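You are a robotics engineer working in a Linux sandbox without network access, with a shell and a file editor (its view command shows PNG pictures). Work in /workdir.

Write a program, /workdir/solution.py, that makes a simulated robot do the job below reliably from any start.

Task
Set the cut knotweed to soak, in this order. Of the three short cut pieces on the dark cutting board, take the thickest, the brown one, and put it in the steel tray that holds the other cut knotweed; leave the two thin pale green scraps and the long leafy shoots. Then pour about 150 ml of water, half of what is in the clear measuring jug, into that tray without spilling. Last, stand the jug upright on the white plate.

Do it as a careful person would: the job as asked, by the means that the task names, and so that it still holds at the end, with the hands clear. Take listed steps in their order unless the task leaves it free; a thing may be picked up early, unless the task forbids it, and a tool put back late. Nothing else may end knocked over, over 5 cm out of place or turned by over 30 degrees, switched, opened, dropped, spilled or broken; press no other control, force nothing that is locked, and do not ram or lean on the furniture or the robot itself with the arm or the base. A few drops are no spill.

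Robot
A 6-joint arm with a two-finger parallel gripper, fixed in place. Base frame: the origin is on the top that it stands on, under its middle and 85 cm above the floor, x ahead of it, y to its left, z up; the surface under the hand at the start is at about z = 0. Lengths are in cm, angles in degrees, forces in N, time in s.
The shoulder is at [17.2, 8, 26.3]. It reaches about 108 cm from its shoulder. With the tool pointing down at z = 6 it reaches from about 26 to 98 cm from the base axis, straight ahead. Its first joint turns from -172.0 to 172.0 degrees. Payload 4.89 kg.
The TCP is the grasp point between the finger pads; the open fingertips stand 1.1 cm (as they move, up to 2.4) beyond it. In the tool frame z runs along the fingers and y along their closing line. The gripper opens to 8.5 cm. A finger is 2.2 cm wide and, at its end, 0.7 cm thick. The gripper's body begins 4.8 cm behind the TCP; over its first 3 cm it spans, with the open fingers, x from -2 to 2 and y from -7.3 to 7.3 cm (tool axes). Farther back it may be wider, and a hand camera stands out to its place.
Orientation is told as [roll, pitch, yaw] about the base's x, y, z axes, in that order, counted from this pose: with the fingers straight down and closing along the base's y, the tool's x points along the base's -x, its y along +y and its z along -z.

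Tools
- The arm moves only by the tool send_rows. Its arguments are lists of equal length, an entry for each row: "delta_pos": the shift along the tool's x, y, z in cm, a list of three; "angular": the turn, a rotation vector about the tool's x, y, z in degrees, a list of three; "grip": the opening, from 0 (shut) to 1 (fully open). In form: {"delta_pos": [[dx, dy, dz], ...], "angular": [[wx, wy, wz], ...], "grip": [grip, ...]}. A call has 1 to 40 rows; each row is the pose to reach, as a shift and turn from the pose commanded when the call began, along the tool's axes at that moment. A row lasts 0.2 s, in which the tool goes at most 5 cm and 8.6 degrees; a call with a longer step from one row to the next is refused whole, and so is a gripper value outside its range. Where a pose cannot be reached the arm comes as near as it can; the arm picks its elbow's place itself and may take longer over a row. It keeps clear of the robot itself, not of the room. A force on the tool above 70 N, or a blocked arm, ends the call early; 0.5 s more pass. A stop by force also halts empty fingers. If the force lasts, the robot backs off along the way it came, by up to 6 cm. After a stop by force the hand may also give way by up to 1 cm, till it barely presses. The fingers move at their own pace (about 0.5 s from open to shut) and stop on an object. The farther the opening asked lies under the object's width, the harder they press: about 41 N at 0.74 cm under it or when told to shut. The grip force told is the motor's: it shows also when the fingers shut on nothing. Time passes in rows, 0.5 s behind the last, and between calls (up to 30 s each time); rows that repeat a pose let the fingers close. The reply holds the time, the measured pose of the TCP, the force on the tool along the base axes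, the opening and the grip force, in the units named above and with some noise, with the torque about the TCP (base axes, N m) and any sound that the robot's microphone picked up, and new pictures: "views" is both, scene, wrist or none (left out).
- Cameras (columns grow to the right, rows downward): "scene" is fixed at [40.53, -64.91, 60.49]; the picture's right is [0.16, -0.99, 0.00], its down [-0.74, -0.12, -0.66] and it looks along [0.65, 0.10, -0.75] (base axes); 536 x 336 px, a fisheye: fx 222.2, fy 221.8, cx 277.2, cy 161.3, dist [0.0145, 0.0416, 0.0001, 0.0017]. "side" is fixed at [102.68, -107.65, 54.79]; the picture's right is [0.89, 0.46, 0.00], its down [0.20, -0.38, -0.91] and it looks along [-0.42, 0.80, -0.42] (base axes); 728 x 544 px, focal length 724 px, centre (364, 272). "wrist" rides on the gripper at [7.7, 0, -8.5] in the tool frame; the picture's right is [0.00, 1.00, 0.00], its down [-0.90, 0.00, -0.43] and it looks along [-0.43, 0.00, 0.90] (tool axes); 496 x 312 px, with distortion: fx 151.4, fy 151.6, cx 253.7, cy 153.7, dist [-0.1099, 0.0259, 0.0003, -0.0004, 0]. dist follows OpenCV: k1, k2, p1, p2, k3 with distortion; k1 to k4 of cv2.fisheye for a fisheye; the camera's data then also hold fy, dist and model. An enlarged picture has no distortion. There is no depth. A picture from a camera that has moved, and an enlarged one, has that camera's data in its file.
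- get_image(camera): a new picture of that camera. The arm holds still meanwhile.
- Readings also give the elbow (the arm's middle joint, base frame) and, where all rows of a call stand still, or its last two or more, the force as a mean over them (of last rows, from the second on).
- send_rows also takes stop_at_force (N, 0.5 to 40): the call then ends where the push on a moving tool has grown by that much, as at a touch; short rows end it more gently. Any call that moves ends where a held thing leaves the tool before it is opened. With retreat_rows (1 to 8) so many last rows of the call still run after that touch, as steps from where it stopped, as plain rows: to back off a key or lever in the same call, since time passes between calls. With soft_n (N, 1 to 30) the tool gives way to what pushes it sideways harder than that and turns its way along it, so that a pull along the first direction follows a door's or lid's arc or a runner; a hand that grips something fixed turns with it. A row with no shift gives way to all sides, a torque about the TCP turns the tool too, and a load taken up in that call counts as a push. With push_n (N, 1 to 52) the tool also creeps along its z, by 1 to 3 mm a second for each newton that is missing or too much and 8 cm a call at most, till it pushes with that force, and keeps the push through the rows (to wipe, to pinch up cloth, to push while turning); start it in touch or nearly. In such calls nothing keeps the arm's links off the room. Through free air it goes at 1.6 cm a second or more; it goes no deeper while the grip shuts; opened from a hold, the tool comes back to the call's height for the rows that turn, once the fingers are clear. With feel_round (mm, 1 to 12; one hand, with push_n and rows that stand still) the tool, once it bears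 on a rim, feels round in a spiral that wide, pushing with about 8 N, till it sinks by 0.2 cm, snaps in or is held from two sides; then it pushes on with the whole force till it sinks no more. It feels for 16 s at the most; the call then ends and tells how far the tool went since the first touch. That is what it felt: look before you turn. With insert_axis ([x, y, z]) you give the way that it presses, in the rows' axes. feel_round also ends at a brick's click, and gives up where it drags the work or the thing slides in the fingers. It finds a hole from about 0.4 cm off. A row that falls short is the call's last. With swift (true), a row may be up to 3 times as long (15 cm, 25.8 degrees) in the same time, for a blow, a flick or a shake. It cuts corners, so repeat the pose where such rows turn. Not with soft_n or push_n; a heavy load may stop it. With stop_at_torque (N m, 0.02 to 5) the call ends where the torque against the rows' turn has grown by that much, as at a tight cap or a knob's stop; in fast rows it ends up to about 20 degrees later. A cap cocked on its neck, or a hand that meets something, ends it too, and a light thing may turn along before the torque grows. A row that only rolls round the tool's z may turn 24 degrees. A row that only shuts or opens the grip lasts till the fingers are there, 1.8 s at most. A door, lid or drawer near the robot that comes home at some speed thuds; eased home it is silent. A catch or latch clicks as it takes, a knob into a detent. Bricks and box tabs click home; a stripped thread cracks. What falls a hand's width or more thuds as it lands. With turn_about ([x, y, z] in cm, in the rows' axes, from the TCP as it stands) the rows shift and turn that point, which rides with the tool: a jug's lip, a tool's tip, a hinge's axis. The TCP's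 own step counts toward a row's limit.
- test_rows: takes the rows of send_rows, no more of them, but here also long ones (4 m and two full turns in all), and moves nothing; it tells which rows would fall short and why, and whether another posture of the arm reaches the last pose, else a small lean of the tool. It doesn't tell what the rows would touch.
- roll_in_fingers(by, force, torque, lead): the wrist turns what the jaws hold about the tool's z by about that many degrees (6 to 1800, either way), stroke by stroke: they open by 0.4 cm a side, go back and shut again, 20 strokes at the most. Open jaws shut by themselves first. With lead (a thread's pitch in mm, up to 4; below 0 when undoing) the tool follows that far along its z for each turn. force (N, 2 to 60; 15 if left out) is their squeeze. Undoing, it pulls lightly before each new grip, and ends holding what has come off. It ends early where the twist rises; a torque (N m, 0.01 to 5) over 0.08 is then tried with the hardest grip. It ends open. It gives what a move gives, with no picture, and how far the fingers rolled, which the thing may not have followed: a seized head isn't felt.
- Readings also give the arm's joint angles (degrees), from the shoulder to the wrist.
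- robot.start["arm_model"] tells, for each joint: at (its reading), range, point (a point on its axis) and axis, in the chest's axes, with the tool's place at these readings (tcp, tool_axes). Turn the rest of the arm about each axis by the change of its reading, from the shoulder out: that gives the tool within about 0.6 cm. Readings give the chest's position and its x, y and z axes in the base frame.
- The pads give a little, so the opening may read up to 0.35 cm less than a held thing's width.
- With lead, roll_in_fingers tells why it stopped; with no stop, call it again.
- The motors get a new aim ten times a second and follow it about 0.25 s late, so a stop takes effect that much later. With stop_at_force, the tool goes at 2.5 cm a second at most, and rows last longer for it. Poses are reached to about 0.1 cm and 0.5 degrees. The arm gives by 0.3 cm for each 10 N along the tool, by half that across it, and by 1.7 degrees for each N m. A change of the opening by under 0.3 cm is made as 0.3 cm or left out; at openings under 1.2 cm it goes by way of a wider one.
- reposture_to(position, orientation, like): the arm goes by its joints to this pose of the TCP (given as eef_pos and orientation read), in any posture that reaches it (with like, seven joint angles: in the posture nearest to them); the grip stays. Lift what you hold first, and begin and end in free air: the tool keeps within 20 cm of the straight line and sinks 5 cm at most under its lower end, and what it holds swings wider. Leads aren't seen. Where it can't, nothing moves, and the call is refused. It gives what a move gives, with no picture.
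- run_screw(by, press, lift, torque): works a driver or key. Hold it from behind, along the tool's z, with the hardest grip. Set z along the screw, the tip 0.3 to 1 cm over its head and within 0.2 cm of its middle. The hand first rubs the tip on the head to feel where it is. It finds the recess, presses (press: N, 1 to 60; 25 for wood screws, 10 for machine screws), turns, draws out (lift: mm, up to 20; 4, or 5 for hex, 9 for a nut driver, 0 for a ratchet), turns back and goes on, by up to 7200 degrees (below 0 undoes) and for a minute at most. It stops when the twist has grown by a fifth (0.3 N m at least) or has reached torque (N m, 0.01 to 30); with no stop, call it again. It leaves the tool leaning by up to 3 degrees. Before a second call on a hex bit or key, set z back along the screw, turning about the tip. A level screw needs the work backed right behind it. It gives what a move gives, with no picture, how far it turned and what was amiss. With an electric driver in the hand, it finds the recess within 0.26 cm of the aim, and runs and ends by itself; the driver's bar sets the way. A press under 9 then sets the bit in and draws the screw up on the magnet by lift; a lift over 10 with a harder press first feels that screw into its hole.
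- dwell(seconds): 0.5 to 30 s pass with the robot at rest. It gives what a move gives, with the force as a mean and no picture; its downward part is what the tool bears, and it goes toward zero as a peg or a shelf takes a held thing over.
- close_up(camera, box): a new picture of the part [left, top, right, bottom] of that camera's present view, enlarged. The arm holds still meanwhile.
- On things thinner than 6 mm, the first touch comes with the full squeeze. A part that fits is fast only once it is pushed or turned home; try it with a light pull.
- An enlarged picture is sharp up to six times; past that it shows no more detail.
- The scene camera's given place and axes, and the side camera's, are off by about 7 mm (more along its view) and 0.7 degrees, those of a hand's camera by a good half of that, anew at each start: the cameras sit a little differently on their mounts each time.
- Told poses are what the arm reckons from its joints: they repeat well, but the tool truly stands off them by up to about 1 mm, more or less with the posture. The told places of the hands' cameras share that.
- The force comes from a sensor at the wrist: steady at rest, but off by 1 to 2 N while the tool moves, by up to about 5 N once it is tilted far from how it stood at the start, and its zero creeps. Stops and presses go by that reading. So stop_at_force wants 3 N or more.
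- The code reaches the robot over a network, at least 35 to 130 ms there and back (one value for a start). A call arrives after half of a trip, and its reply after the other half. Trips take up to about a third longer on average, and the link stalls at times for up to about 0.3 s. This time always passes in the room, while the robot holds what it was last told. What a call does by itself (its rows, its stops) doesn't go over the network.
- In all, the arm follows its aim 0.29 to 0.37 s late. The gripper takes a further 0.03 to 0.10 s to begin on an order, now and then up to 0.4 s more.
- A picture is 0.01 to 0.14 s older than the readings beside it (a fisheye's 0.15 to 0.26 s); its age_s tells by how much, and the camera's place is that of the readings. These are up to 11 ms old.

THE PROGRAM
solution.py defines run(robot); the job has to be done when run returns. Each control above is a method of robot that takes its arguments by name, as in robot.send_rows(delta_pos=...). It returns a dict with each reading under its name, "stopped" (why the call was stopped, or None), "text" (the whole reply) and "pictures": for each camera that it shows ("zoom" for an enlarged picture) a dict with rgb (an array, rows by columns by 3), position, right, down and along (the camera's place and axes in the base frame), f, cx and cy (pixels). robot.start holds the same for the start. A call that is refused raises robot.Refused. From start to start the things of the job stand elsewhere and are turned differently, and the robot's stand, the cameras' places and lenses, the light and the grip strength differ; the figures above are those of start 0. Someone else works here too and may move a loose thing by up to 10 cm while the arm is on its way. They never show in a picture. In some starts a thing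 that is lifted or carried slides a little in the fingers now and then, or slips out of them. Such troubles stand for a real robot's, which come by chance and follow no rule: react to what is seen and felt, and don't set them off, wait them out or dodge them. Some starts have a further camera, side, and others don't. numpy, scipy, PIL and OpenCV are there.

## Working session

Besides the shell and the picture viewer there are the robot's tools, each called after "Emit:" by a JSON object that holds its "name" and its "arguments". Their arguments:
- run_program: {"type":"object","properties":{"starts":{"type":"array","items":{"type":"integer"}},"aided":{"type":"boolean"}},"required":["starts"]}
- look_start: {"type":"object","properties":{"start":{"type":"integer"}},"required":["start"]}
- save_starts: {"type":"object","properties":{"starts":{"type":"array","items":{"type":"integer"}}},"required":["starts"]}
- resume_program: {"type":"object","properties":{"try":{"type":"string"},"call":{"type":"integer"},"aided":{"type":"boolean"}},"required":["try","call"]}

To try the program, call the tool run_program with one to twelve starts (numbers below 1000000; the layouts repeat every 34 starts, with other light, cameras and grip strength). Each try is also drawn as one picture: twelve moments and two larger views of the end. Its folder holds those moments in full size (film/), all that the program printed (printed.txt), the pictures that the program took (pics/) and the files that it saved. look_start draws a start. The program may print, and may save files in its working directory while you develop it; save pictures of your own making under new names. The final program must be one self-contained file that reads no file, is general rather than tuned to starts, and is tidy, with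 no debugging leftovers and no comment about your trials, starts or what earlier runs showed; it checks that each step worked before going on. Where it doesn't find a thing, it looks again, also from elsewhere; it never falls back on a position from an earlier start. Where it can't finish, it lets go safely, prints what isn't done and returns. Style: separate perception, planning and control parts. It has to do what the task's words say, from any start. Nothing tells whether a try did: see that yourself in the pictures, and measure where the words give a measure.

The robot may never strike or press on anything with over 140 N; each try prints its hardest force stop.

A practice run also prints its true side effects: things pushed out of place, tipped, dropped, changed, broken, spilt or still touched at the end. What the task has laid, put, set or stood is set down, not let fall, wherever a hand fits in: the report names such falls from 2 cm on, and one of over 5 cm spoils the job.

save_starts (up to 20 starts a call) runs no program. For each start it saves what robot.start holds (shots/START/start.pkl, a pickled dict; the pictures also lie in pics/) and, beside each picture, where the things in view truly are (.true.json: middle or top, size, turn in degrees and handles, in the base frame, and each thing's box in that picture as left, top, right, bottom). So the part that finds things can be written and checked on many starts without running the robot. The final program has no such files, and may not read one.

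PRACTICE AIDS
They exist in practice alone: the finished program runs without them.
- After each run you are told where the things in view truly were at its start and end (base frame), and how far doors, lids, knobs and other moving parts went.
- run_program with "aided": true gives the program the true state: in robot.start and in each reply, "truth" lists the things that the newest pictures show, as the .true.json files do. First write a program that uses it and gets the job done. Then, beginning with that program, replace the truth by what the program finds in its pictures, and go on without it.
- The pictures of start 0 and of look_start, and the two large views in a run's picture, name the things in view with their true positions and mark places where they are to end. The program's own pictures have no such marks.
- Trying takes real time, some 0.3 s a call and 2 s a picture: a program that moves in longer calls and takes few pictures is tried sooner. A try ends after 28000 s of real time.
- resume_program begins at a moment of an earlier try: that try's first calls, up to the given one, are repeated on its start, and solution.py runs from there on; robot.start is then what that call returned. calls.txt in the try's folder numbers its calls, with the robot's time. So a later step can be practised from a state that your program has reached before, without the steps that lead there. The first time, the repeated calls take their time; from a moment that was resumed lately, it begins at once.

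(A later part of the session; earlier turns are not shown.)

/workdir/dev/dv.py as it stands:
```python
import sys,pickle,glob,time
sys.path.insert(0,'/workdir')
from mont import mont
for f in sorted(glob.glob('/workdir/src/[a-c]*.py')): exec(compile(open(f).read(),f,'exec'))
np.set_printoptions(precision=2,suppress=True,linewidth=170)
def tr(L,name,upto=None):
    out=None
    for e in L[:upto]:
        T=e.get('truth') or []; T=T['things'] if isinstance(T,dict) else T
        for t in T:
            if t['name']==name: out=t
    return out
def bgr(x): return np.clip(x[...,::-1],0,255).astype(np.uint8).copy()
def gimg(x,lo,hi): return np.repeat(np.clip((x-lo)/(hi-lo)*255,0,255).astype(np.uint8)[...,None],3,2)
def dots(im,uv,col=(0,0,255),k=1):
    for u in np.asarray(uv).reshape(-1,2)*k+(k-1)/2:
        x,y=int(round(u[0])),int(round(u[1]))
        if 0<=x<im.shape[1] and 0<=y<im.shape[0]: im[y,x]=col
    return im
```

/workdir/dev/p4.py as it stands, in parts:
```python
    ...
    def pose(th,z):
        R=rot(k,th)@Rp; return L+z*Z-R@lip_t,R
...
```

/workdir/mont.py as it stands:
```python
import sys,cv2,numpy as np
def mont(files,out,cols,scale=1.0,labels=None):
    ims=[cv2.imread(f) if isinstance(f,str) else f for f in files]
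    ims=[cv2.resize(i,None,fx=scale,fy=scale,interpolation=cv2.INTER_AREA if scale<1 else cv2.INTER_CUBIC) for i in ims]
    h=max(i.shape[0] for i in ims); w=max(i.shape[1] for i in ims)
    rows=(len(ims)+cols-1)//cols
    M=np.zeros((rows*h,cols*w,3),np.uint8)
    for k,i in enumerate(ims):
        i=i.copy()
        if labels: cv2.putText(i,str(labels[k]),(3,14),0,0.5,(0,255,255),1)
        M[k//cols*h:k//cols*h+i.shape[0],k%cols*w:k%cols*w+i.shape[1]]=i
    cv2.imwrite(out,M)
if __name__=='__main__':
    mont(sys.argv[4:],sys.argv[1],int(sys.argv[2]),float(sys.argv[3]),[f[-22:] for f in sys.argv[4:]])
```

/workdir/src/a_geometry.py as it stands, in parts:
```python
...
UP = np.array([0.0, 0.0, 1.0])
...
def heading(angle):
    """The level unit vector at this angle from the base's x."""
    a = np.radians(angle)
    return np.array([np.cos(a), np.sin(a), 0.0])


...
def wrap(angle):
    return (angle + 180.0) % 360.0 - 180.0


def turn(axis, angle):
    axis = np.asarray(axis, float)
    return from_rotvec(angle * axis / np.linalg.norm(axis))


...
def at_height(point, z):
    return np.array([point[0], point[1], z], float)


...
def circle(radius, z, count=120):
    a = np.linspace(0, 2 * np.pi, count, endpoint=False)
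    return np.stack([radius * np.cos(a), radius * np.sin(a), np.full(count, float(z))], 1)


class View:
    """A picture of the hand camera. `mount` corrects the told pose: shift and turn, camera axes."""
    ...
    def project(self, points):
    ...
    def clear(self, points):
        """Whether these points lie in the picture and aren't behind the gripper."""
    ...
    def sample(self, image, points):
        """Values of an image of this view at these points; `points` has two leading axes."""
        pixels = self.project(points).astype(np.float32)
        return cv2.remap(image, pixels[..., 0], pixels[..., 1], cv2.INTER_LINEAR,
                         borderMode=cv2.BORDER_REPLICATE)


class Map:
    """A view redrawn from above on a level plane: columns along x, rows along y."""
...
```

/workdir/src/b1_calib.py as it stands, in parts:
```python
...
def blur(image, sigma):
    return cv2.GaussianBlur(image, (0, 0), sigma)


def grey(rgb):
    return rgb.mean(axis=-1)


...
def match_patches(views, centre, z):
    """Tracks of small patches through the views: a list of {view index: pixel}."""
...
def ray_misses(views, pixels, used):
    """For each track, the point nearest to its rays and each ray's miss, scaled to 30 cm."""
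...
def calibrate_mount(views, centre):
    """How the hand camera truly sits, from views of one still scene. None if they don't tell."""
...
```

View /workdir/v/a.png

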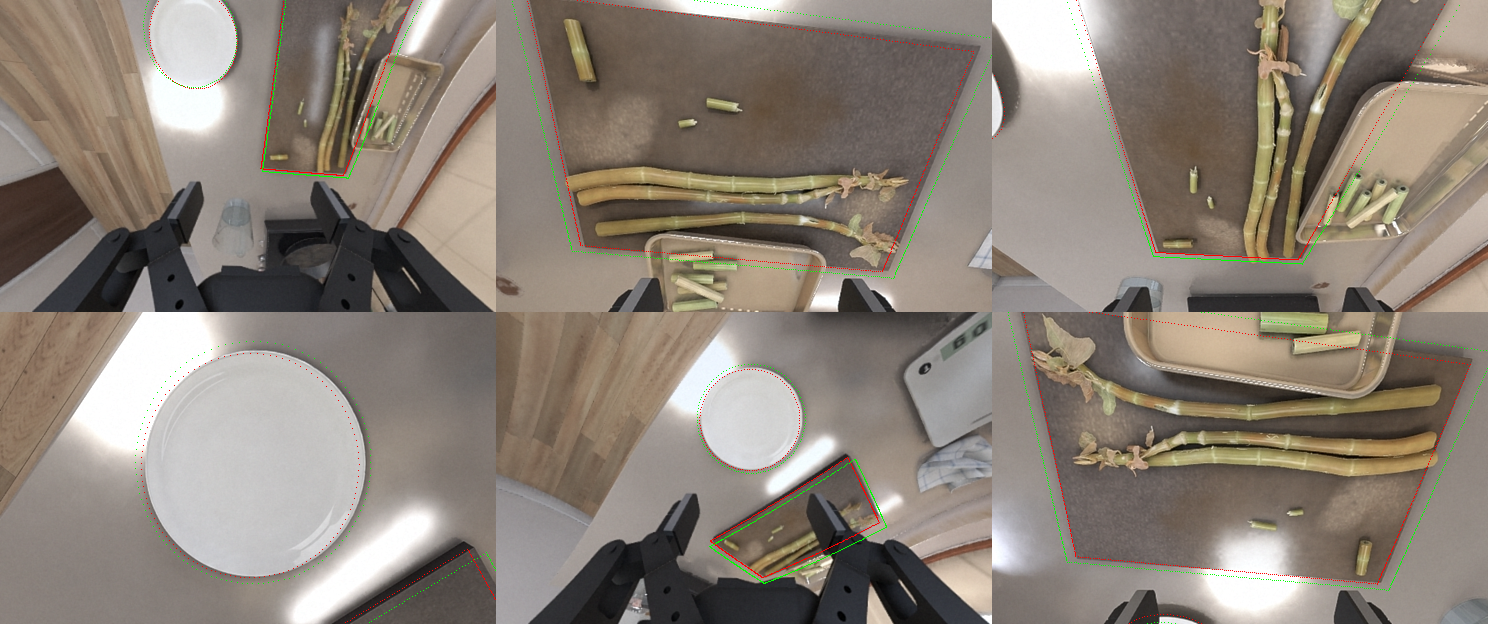

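```bash
cd /workdir; cat > dev/t_cal.py <<'E'
exec(open('/workdir/dev/dv.py').read())
for f in sorted(glob.glob('runs/009*/log.pkl')):
    L=pickle.load(open(f,'rb')); E={e['name']:e for e in L}
    c=np.array(tr(L,'steel tray')['centre'])+[-14.6,-11.2,0]
    for ids in ('cal4 cal0 cal1 cal2 tray0 tray1 piece','cal4 cal1 cal2 tray0 tray1 over','cal4 cal1 cal2 cal3 cal5 tray0 tray1 over piece','cal4 cal1 cal2 tray0'):
        V=[View(E[i]['pic']) for i in ids.split()]
        t=time.time(); m=calibrate_mount(V,c); T=match_patches(V,c,3.)
        used=np.array([[k in t for k in range(len(V))] for t in T]); px=np.array([[t.get(k,t[0]) for k in range(len(V))] for t in T])
        P,M=ray_misses(V,px,used); e=np.linalg.norm(M,axis=-1).max(1); z=P[e<.14,2]
        print(f[5:16],m,len(T),(e<.14).sum(),used.sum(0),np.median(z[z<2.3]).round(2))
E
python3 dev/t_cal.py
```

```text
009_start16 [-0.23 -0.03  0.47  0.12 -0.18  0.31] 183 89 [183 153 152 166  38  78  12] 1.79
009_start16 [-0.27 -0.05  0.3  -0.08 -0.17  0.49] 208 100 [208 172 170  35  84 180] 1.91
009_start16 [-0.23 -0.06  0.39 -0.   -0.21  0.46] 243 124 [243 208 168 178 163  40  77 183  14] 1.9
009_start16 [-0.2  -0.05  0.36 -0.04 -0.23  0.27] 157 91 [157 140 150  38] 1.87
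009_start2/ [ 0.11  0.46 -0.31 -0.07  0.29  0.48] 195 86 [195 162 165 164  56  80  17] 1.92
009_start2/ [ 0.09  0.41 -0.42 -0.24  0.31  0.48] 234 119 [234 201 174  60  83 184] 2.01
009_start2/ [ 0.1   0.39 -0.26 -0.13  0.29  0.5 ] 247 127 [247 211 174 176 170  51  79 190  15] 1.88
009_start2/ [ 0.12  0.46 -0.4  -0.14  0.26  0.49] 170 92 [170 150 160  56] 1.96
009_start9/ [ 0.03 -0.08  0.17  0.32  0.29  0.  ] 184 77 [184 149 153 162  46  74  27] 1.86
009_start9/ [-0.01 -0.06 -0.01  0.21  0.35  0.09] 238 131 [238 211 163  40  76 185] 1.94
009_start9/ [ 0.01 -0.08  0.1   0.26  0.33  0.07] 248 122 [248 211 165 173 172  44  70 183  29] 1.85
009_start9/ [-0.   -0.03  0.06  0.28  0.38 -0.07] 161 90 [161 144 150  44] 1.97
```

```bash
cd /workdir; cat > dev/t0.py <<'E'
exec(open('/workdir/dev/dv.py').read())
L=pickle.load(open('runs/009_start16/log.pkl','rb')); E={e['name']:e for e in L}
m=np.array([-0.23,-0.06,0.39,0,-0.21,0.46])
ims=[]
R=turn(UP,-52.4)@turn([1,0,0],-8); c=np.array([79,-3,2.6])+1.35*R[:,2]
g=np.arange(-14*16,14*16)/16; X,Y=np.meshgrid(g,g[30:-30])
for n in ['tray0','tray1','cal3']:
    v=View(E[n]['pic'],m); im=bgr(v.sample(v.rgb,np.stack([X,Y,0*X],-1)@R.T+c))
    q=np.linspace(-1,1,60)
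    for P in (np.c_[11.8*q,9.85+0*q],np.c_[11.8*q,-9.85+0*q],np.c_[11.8+0*q,9.85*q],np.c_[-11.8+0*q,9.85*q]): dots(im,(P-[g[0],g[30]])*16)
    ims.append(im)
for s in (1,2,7):
    p=pickle.load(open(f'shots/{s}/start.pkl','rb'))['pictures']['wrist']; I=blur(p['rgb'].astype(np.float32),0.8)+4
    a=np.log(I[...,0]/I[...,1]); b=np.log(I[...,2]/I[...,1]); a-=np.median(a[:170,150:350]); b-=np.median(b[:170,150:350])
    ims.append(np.vstack([gimg(-b,-0.2,0.5)[:194*1+60:1,24:472][60:],gimg(-b-2*a,-0.2,0.5)[60:254,24:472]]))
mont(ims,'v/a.png',3)
E
python3 dev/t0.py | tail -10
```

```text
(no output)
```

View /workdir/v/a.png

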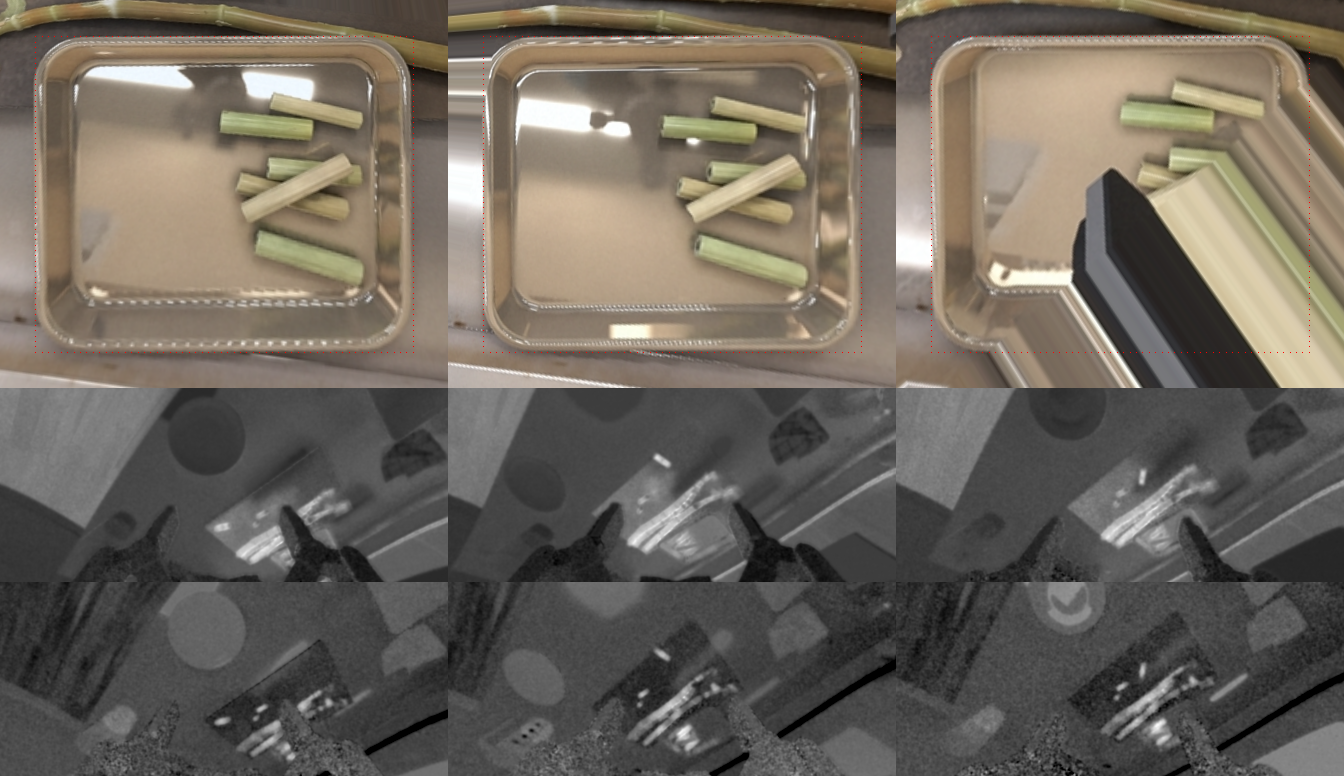

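```bash
cd /workdir; cat > src/b2_edges.py <<'E'
class Edges:
    """How plainly a view shows a line or step in any given direction, whatever its contrast."""

    def __init__(self, view, fine=0.8, spread=1.3):
        self.view = view
        image = blur(np.sqrt(view.rgb + 8.0), fine)
        light = grey(image)[..., None]
        image = np.concatenate([light, 0.7 * blur(image - light, 1.0)], -1)
        gx = cv2.Sobel(image, cv2.CV_32F, 1, 0)
        gy = cv2.Sobel(image, cv2.CV_32F, 0, 1)
        xx, yy, xy = (blur(p.sum(-1), spread) for p in (gx * gx, gy * gy, gx * gy))
        energy = xx + yy
        size = 2 * int(round(2 * spread)) + 1
        scale = cv2.dilate(energy, np.ones((size, size))) + 2.5 * np.percentile(energy, 30) + 1e-4
        self.field = np.stack([(xx - yy) / scale, 2 * xy / scale], -1).astype(np.float32)

    def along(self, points, tangents):
        """The evidence, -1 to 1, at points of 3-D curves (two leading axes); 0 where unseen."""
        pixels = self.view.project(points)
        step = self.view.project(points + 0.05 * tangents) - pixels
        dx, dy = step[..., 0], step[..., 1]
        pixels = pixels.astype(np.float32)
        field = cv2.remap(self.field, pixels[..., 0], pixels[..., 1], cv2.INTER_LINEAR)
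        evidence = (field[..., 0] * (dy * dy - dx * dx) - field[..., 1] * 2 * dx * dy)
        return evidence / (dx * dx + dy * dy + 1e-12) * self.view.clear(points)


def tangents_of(points, closed=True):
    ahead = (np.roll(points, -1, -2) - np.roll(points, 1, -2)) if closed else np.gradient(points, axis=-2)
    return ahead / np.maximum(np.linalg.norm(ahead, axis=-1, keepdims=True), 1e-9)


def rounded_rectangle(length, width, radius, spacing=0.5):
    a = np.linspace(0, 2 * np.pi, 400, endpoint=False) + 1e-3
    corners = np.stack([np.sign(np.cos(a)) * (length / 2 - radius) + radius * np.cos(a),
                        np.sign(np.sin(a)) * (width / 2 - radius) + radius * np.sin(a), 0 * a], 1)
    corners = np.vstack([corners, corners[:1]])
    run = np.r_[0, np.cumsum(np.linalg.norm(np.diff(corners, axis=0), axis=1))]
    return np.stack([np.interp(np.arange(0, run[-1], spacing), run, c) for c in corners.T], 1)


def placed(points, poses):
    """Model points at each of the poses (rows that begin x, y, yaw): poses by points by 3."""
    a = np.radians(poses[:, 2:3])
    cos, sin = np.cos(a), np.sin(a)
    x, y, z = points[..., 0], points[..., 1], points[..., 2]
    return np.stack([poses[:, 0:1] + cos * x - sin * y, poses[:, 1:2] + sin * x + cos * y,
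                     z + 0 * cos], -1)


def grid(*axes):
    return np.stack(np.meshgrid(*axes, indexing="ij"), -1).reshape(-1, len(axes))


def around(middle, half, step):
    count = int(round(half / step))
    return middle + step * np.arange(-count, count + 1)


def scores_of(score, trials):
    return np.concatenate([score(trials[k:k + 1000]) for k in range(0, len(trials), 1000)])


def climb(score, start, steps, rounds=4):
    """The nearest top of `score` (rows of parameters in, values out), and its value."""
    best, steps = np.asarray(start, float), np.asarray(steps, float)
    free = np.flatnonzero(steps)
    unit = np.eye(len(best))[free]
    moves = np.vstack([0 * unit[0], unit, -unit]
                      + [s * unit[i] + t * unit[j] for i in range(len(free)) for j in range(i)
                         for s in (1, -1) for t in (1, -1)])
    value = -np.inf
    for level in range(rounds):
        for _ in range(25):
            trials = best + moves * steps / 2 ** level
            values = score(trials)
            top = int(np.argmax(values))
            best, value = trials[top], float(values[top])
            if top == 0:
                break
    return best, value


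def find_outline(view, outline, centre, half, yaws, count=4):
    """The likeliest places (x, y, yaw) of a level outline near `centre`, the best first."""
    plane = Map(view, centre, half, outline[:, 2].mean(), 2.5)
    image = blur(np.log(plane.rgb + 8.0), 0.8)
    gx, gy = cv2.Sobel(image, cv2.CV_32F, 1, 0), cv2.Sobel(image, cv2.CV_32F, 0, 1)
    xx, yy, xy = (blur(p.sum(-1), 0.9) for p in (gx * gx, gy * gy, gx * gy))
    seen = cv2.erode(plane.seen.astype(np.uint8), np.ones((5, 5)))
    scale = seen / (xx + yy + 0.06)
    field = [((xx - yy) * scale).astype(np.float32), (2 * xy * scale).astype(np.float32)]
    reach = int(np.hypot(outline[:, 0], outline[:, 1]).max() * plane.scale) + 2
    best = np.full(seen.shape, -1.0)
    best_yaw = np.zeros(seen.shape)
    for yaw in yaws:
        points = outline @ turn(UP, yaw).T
        dx, dy = tangents_of(points)[:, :2].T
        cols, rows = np.round(points[:, :2] * plane.scale + reach).astype(int).T
        total = 0
        for channel, weights in zip(field, (dy * dy - dx * dx, -2 * dx * dy)):
            kernel = np.zeros((2 * reach + 1,) * 2, np.float32)
            np.add.at(kernel, (rows, cols), weights / len(points))
            total = total + cv2.filter2D(channel, -1, kernel, borderType=cv2.BORDER_CONSTANT)
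        best_yaw[total > best] = yaw
        best = np.maximum(best, total)
    rows, cols = np.nonzero(best == ndimage.maximum_filter(best, 9))
    order = np.argsort(-best[rows, cols])[:count]
    return [np.r_[plane.points[rows[k], cols[k], :2], best_yaw[rows[k], cols[k]]] for k in order]


E
cat > dev/t0.py <<'E'
exec(open('/workdir/dev/dv.py').read())
ims=[]
MM={16:[-0.23,-0.06,0.39,0,-0.21,0.46],2:[0.1,0.39,-0.26,-0.13,0.29,0.5],9:[0.01,-0.08,0.1,0.26,0.33,0.07]}
for s,n in ((16,'jug0'),(2,'jug1'),(9,'jug0')):
    L=pickle.load(open(f'runs/009_start{s}/log.pkl','rb')); E={e['name']:e for e in L}
    v=View(E[n]['pic'],np.array(MM[s])); e=Edges(v)
    t=tr(L,'measuring jug'); c=at_height(t['centre'],0)-1.35*heading(t['yaw'])
    im=cv2.resize(bgr(v.rgb),None,fx=2,fy=2,interpolation=cv2.INTER_CUBIC)
    dots(im,v.project(np.r_[circle(5.95,14.5,60),circle(5.05,0,60),circle(5.07,4.2,40)]+c),k=2)
    f=cv2.resize(gimg(np.hypot(e.field[...,0],e.field[...,1]),0,1),None,fx=2,fy=2)
    ims.append(np.vstack([im[40:580,240:760],f[40:580,240:760]]))
mont(ims,'v/a.png',3)
E
python3 dev/t0.py | tail -10
```

```text
(no output)
```

View /workdir/v/a.png

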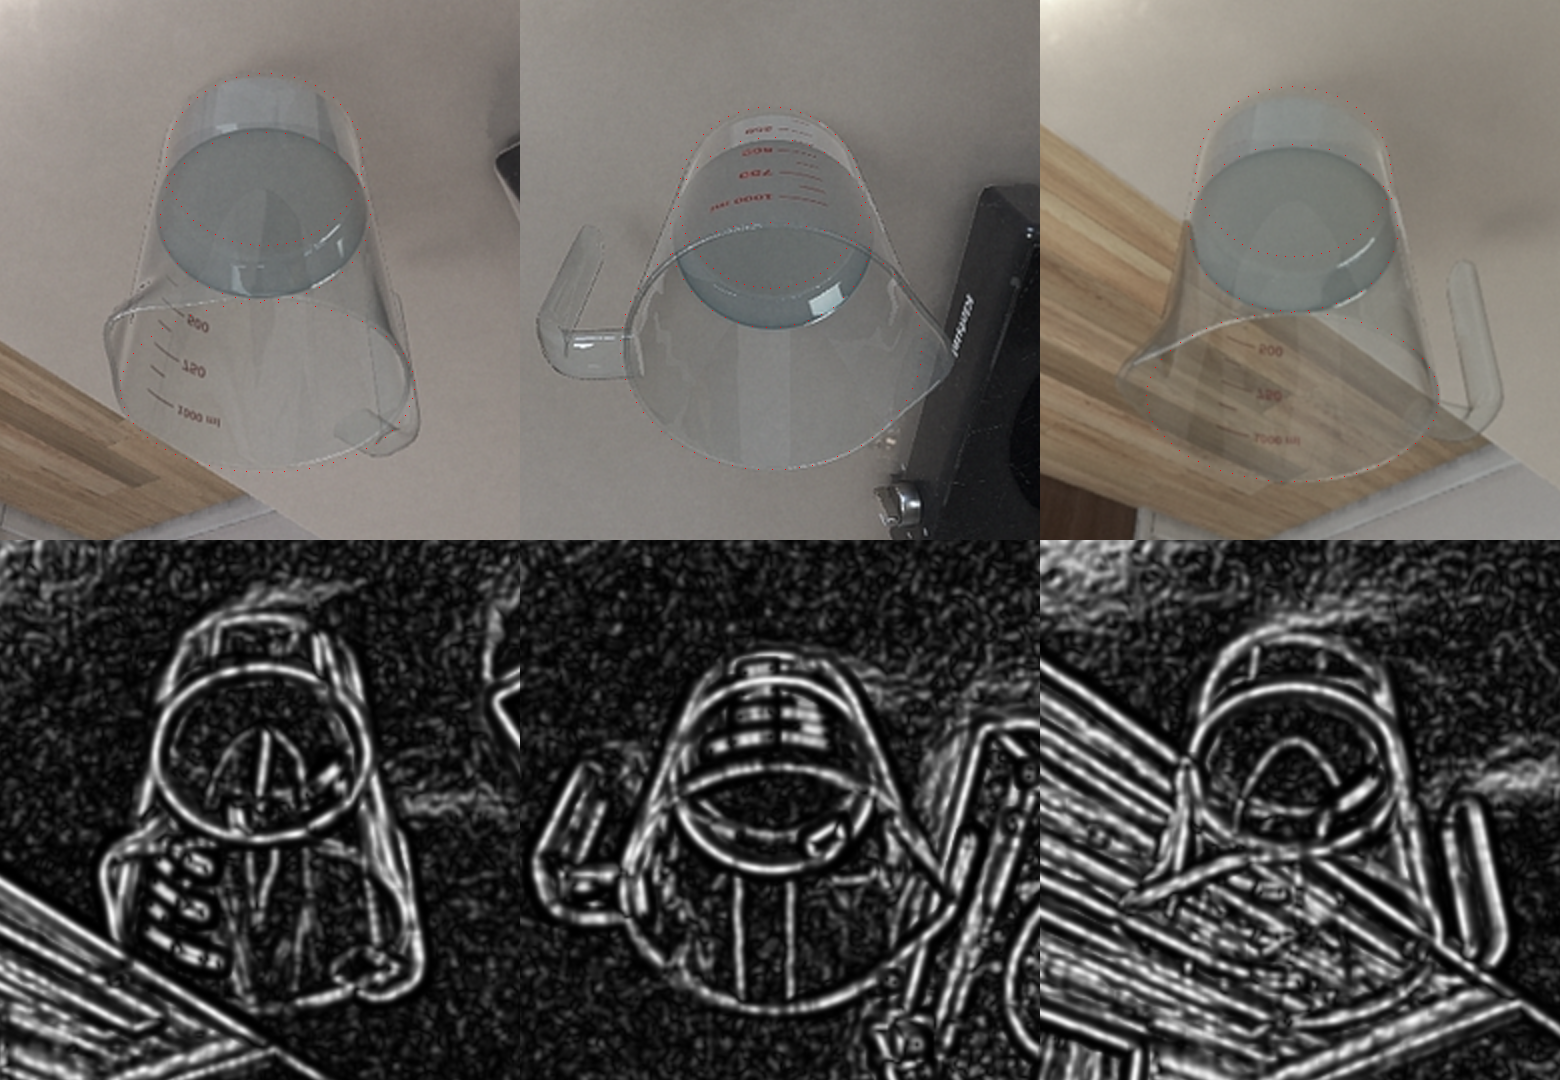

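```bash
cd /workdir; cat > src/b3_jug.py <<'E'
class Jug:
    """The measuring jug's shape. Origin under its axis, x toward the handle, spout toward -x."""

    height, rim_radius, foot_radius = 14.42, 5.9, 5.0
    floor, wall = 0.4, 0.2
    spout_reach, spout_width, spout_dip = 1.4, 20.0, 0.1
    handle_reach, handle_top, handle_bend, handle_end, handle_draw = 9.45, 13.3, 2.0, 3.3, 0.0
    handle_half_width, handle_half_thickness = 1.12, 0.55

    @classmethod
    def radius(cls, z):
        return cls.foot_radius + (cls.rim_radius + cls.wall / 2 - cls.foot_radius) * z / cls.height

    @classmethod
    def rim(cls):
        a = np.r_[np.arange(-180, -130, 2.5), np.arange(-130, 130, 5), np.arange(130, 180, 2.5)]
        spout = np.exp(-0.5 * ((180 - np.abs(a)) / cls.spout_width) ** 2)
        radius = cls.rim_radius + cls.spout_reach * spout
        return np.stack([radius * np.cos(np.radians(a)), radius * np.sin(np.radians(a)),
                         cls.height - cls.spout_dip * spout], 1)

    @classmethod
    def handle_line(cls):
        reach, top, bend = cls.handle_reach, cls.handle_top, cls.handle_bend
        a = np.radians(np.arange(10, 90, 12))
        x = np.r_[np.linspace(6.2, reach - bend, 4), reach - bend + bend * np.sin(a),
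                  np.linspace(reach, reach - cls.handle_draw, 16)]
        z = np.r_[np.full(4, top), top - bend + bend * np.cos(a),
                  np.linspace(top - bend, cls.handle_end, 16)]
        return np.stack([x, 0 * x, z], 1)

    @classmethod
    def handle_outline(cls, eyes):
        """The handle's two edges as seen from each of these points: points and tangents."""
        line = cls.handle_line()
        tangent = tangents_of(line, closed=False)
        thin = np.stack([-tangent[:, 2], 0 * line[:, 0], tangent[:, 0]], 1) * cls.handle_half_thickness
        wide = np.array([0.0, cls.handle_half_width, 0.0])
        sight = line - eyes[:, None]
        a = (sight * thin).sum(-1) / cls.handle_half_thickness ** 2
        b = sight @ wide / cls.handle_half_width ** 2
        offset = (b[..., None] * thin - a[..., None] * wide) / np.hypot(a, b)[..., None]
        return np.concatenate([line + offset, line - offset], 1), np.vstack([tangent, tangent])

    @classmethod
    def side_outline(cls, eyes):
        """The body's two edges as seen from each of these points: points and tangents."""
        z = np.linspace(0.8, 10.5, 14)
        flare = (cls.radius(1.0) - cls.radius(0.0))
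        facing = np.arctan2(eyes[:, 1], eyes[:, 0])[:, None]
        spread = np.arccos(np.clip(cls.radius(eyes[:, 2]) / np.hypot(eyes[:, 0], eyes[:, 1]), -1, 1))
        a = facing + spread[:, None] * np.repeat([1, -1], len(z))
        z = np.tile(z, 2)
        radius = cls.radius(z) - 0.05
        return (np.stack([radius * np.cos(a), radius * np.sin(a), z + 0 * a], -1),
                np.stack([flare * np.cos(a), flare * np.sin(a), 1 + 0 * a], -1))

    @classmethod
    def near_foot(cls, eyes):
        a = np.arctan2(eyes[:, 1], eyes[:, 0])[:, None] + np.radians(np.linspace(-70, 70, 24))
        return (np.stack([cls.foot_radius * np.cos(a), cls.foot_radius * np.sin(a), 0.2 + 0 * a], -1),
                np.stack([-np.sin(a), np.cos(a), 0 * a], -1))

    @classmethod
    def water_line(cls, levels):
        ring = circle(1.0, 0.0, 60)
        radius = cls.radius(levels) - cls.wall
        return ring * radius[:, None, None] + levels[:, None, None] * UP, tangents_of(ring)

    @classmethod
    def volume(cls, level):
        low, high = cls.radius(cls.floor) - cls.wall, cls.radius(level) - cls.wall
        return float(np.pi * (level - cls.floor) * (low * low + low * high + high * high) / 3)


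def jug_evidence(edges, trials, parts):
    """Mean evidence for the named parts, for rows of x, y, yaw, water level and foot height."""
    lift = trials[:, 4, None, None] * UP
    spin = trials * [0, 0, 1, 0, 0]
    total = {part: 0.0 for part in parts}
    for edge in edges:
        offsets = edge.view.position - np.c_[trials[:, :2], trials[:, 4]]
        eyes = placed(offsets[:, None], -spin)[:, 0]
        for part in parts:
            if part == "rim":
                points = Jug.rim()
                tangents = tangents_of(points)
            elif part == "water":
                points, tangents = Jug.water_line(trials[:, 3])
            else:
                points, tangents = {"handle": Jug.handle_outline, "sides": Jug.side_outline,
                                    "foot": Jug.near_foot}[part](eyes)
            evidence = edge.along(placed(points, trials) + lift, placed(tangents, spin))
            total[part] = total[part] + evidence.mean(1) / len(edges)
    return total


def jug_score(edges, **weights):
    def score(trials):
        evidence = jug_evidence(edges, trials, weights)
        return sum(weights[part] * evidence[part] for part in weights) / sum(weights.values())
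    return score


def fit_jug(edges, guess, search, foot=0.0):
    """The standing jug within `search` of `guess`: x, y, yaw, level, foot; and each part's evidence."""
    round_parts = jug_score(edges, water=1.0, sides=0.5, rim=0.5)
    trials = grid(around(guess[0], search, 0.3), around(guess[1], search, 0.3), [0.0],
                  np.arange(1.0, 6.6, 0.5), [foot])
    values = scores_of(jug_score(edges, water=1.0), trials)
    tops = [climb(round_parts, trials[k], [0.2, 0.2, 0, 0.2, 0], 2) for k in np.argsort(-values)[:6]]
    best = max(tops, key=lambda top: top[1])[0]
    whole = jug_score(edges, water=0.7, sides=0.4, foot=0.2, rim=1.0, handle=1.0)
    trials = grid([best[0]], [best[1]], np.arange(-180, 180, 2.0), [best[3]], [foot])
    values = jug_score(edges, rim=1.5, handle=1.0)(trials)
    peaks = np.flatnonzero(values == ndimage.maximum_filter1d(values, 9, mode="wrap"))
    tops = [climb(whole, trials[k], [0.12, 0.12, 1.5, 0.12, 0], 3)
            for k in peaks[np.argsort(-values[peaks])][:3]]
    best = max(tops, key=lambda top: top[1])[0]
    evidence = jug_evidence(edges, best[None], ("water", "sides", "foot", "rim", "handle"))
    evidence = {part: float(value[0]) for part, value in evidence.items()}
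    rivals = [value for pose, value in tops if abs(wrap(pose[2] - best[2])) > 8]
    evidence["lead"] = float(whole(best[None])[0] - max(rivals, default=0.0))
    return best, evidence


E
cat > dev/t_jug.py <<'E'
exec(open('/workdir/dev/dv.py').read())
MM={16:[-0.23,-0.06,0.39,0,-0.21,0.46],2:[0.1,0.39,-0.26,-0.13,0.29,0.5],9:[0.01,-0.08,0.1,0.26,0.33,0.07]}
D=[]
for s in MM:
    L=pickle.load(open(f'runs/009_start{s}/log.pkl','rb')); E={e['name']:e for e in L}
    ed=[Edges(View(E['jug%d'%i]['pic'],np.array(MM[s]))) for i in range(3)]
    t=tr(L,'measuring jug'); c=at_height(t['centre'],0)-1.35*heading(t['yaw'])
    t0=time.time(); b,ev=fit_jug(ed,c+[1,-1,0],3.0)
    print(s,b-[c[0],c[1],t['yaw'],0,0],{k:round(v,2) for k,v in ev.items()},round(Jug.volume(b[3])),round(time.time()-t0,1))
    D.append([ed,b])
names=['height','rim_radius','foot_radius','wall','spout_reach','spout_width','spout_dip','handle_reach','handle_top','handle_bend','handle_end','handle_draw','handle_half_width','handle_half_thickness']
W=dict(water=0.7, sides=0.4, foot=0.2, rim=1.0, handle=1.0)
def tot(): return np.mean([jug_score(ed,**W)(b[None])[0] for ed,b in D])
for it in range(5):
    for n in names:
        if n=='handle_end': continue
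        v=getattr(Jug,n); st=(2 if n=='spout_width' else 0.1)/(1+it); sc=[]
        for k in range(-4,5): setattr(Jug,n,v+k*st); sc.append(tot())
        setattr(Jug,n,v+(np.argmax(sc)-4)*st)
    for d in D: d[1]=climb(jug_score(d[0],**W),d[1],[.05,.05,.5,.05,0],3)[0]
    print(round(tot(),3),{n:round(float(getattr(Jug,n)),2) for n in names})
for ed,b in D: print(b,{k:round(v[0],2) for k,v in jug_evidence(ed,b[None],W).items()},Jug.volume(b[3]))
E
python3 dev/t_jug.py
```

```text
16 [-0.14  0.21 -0.62  4.15  0.  ] {'water': 0.59, 'sides': 0.49, 'foot': 0.45, 'rim': 0.4, 'handle': 0.38, 'lead': 0.07} 290 0.4
2 [0.17 0.01 0.   4.24 0.  ] {'water': 0.59, 'sides': 0.47, 'foot': 0.39, 'rim': 0.4, 'handle': 0.42, 'lead': 0.09} 297 0.3
9 [ 0.15 -0.06 -0.62  4.19  0.  ] {'water': 0.59, 'sides': 0.49, 'foot': 0.48, 'rim': 0.36, 'handle': 0.44, 'lead': 0.09} 293 0.4
0.473 {'height': 14.42, 'rim_radius': 5.8, 'foot_radius': 5.0, 'wall': 0.2, 'spout_reach': 1.1, 'spout_width': 18.0, 'spout_dip': -0.1, 'handle_reach': 9.55, 'handle_top': 13.4, 'handle_bend': 2.0, 'handle_end': 3.3, 'handle_draw': 0.2, 'handle_half_width': 1.12, 'handle_half_thickness': 0.55}
0.485 {'height': 14.52, 'rim_radius': 5.85, 'foot_radius': 5.0, 'wall': 0.2, 'spout_reach': 1.1, 'spout_width': 16.0, 'spout_dip': 0.05, 'handle_reach': 9.6, 'handle_top': 13.4, 'handle_bend': 2.0, 'handle_end': 3.3, 'handle_draw': 0.2, 'handle_half_width': 1.12, 'handle_half_thickness': 0.55}
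0.489 {'height': 14.52, 'rim_radius': 5.85, 'foot_radius': 4.97, 'wall': 0.17, 'spout_reach': 1.17, 'spout_width': 15.33, 'spout_dip': -0.02, 'handle_reach': 9.63, 'handle_top': 13.4, 'handle_bend': 2.03, 'handle_end': 3.3, 'handle_draw': 0.23, 'handle_half_width': 1.12, 'handle_half_thickness': 0.58}
0.491 {'height': 14.54, 'rim_radius': 5.85, 'foot_radius': 4.94, 'wall': 0.14, 'spout_reach': 1.19, 'spout_width': 14.33, 'spout_dip': 0.01, 'handle_reach': 9.63, 'handle_top': 13.4, 'handle_bend': 2.01, 'handle_end': 3.3, 'handle_draw': 0.21, 'handle_half_width': 1.12, 'handle_half_thickness': 0.58}
0.492 {'height': 14.54, 'rim_radius': 5.85, 'foot_radius': 4.92, 'wall': 0.14, 'spout_reach': 1.23, 'spout_width': 13.93, 'spout_dip': 0.03, 'handle_reach': 9.63, 'handle_top': 13.4, 'handle_bend': 1.99, 'handle_end': 3.3, 'handle_draw': 0.21, 'handle_half_width': 1.12, 'handle_half_thickness': 0.58}
[ 74.22 -58.39 -33.5    4.3    0.  ] {'water': np.float64(0.62), 'sides': np.float64(0.53), 'foot': np.float64(0.42), 'rim': np.float64(0.48), 'handle': np.float64(0.4)} 299.24483064714224
[  82.81  -68.26 -129.88    4.37    0.  ] {'water': np.float64(0.6), 'sides': np.float64(0.54), 'foot': np.float64(0.41), 'rim': np.float64(0.51), 'handle': np.float64(0.44)} 304.50965307405767
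[ 71.09 -78.67 -19.75   4.29   0.  ] {'water': np.float64(0.62), 'sides': np.float64(0.55), 'foot': np.float64(0.49), 'rim': np.float64(0.39), 'handle': np.float64(0.45)} 298.43567966428265
```

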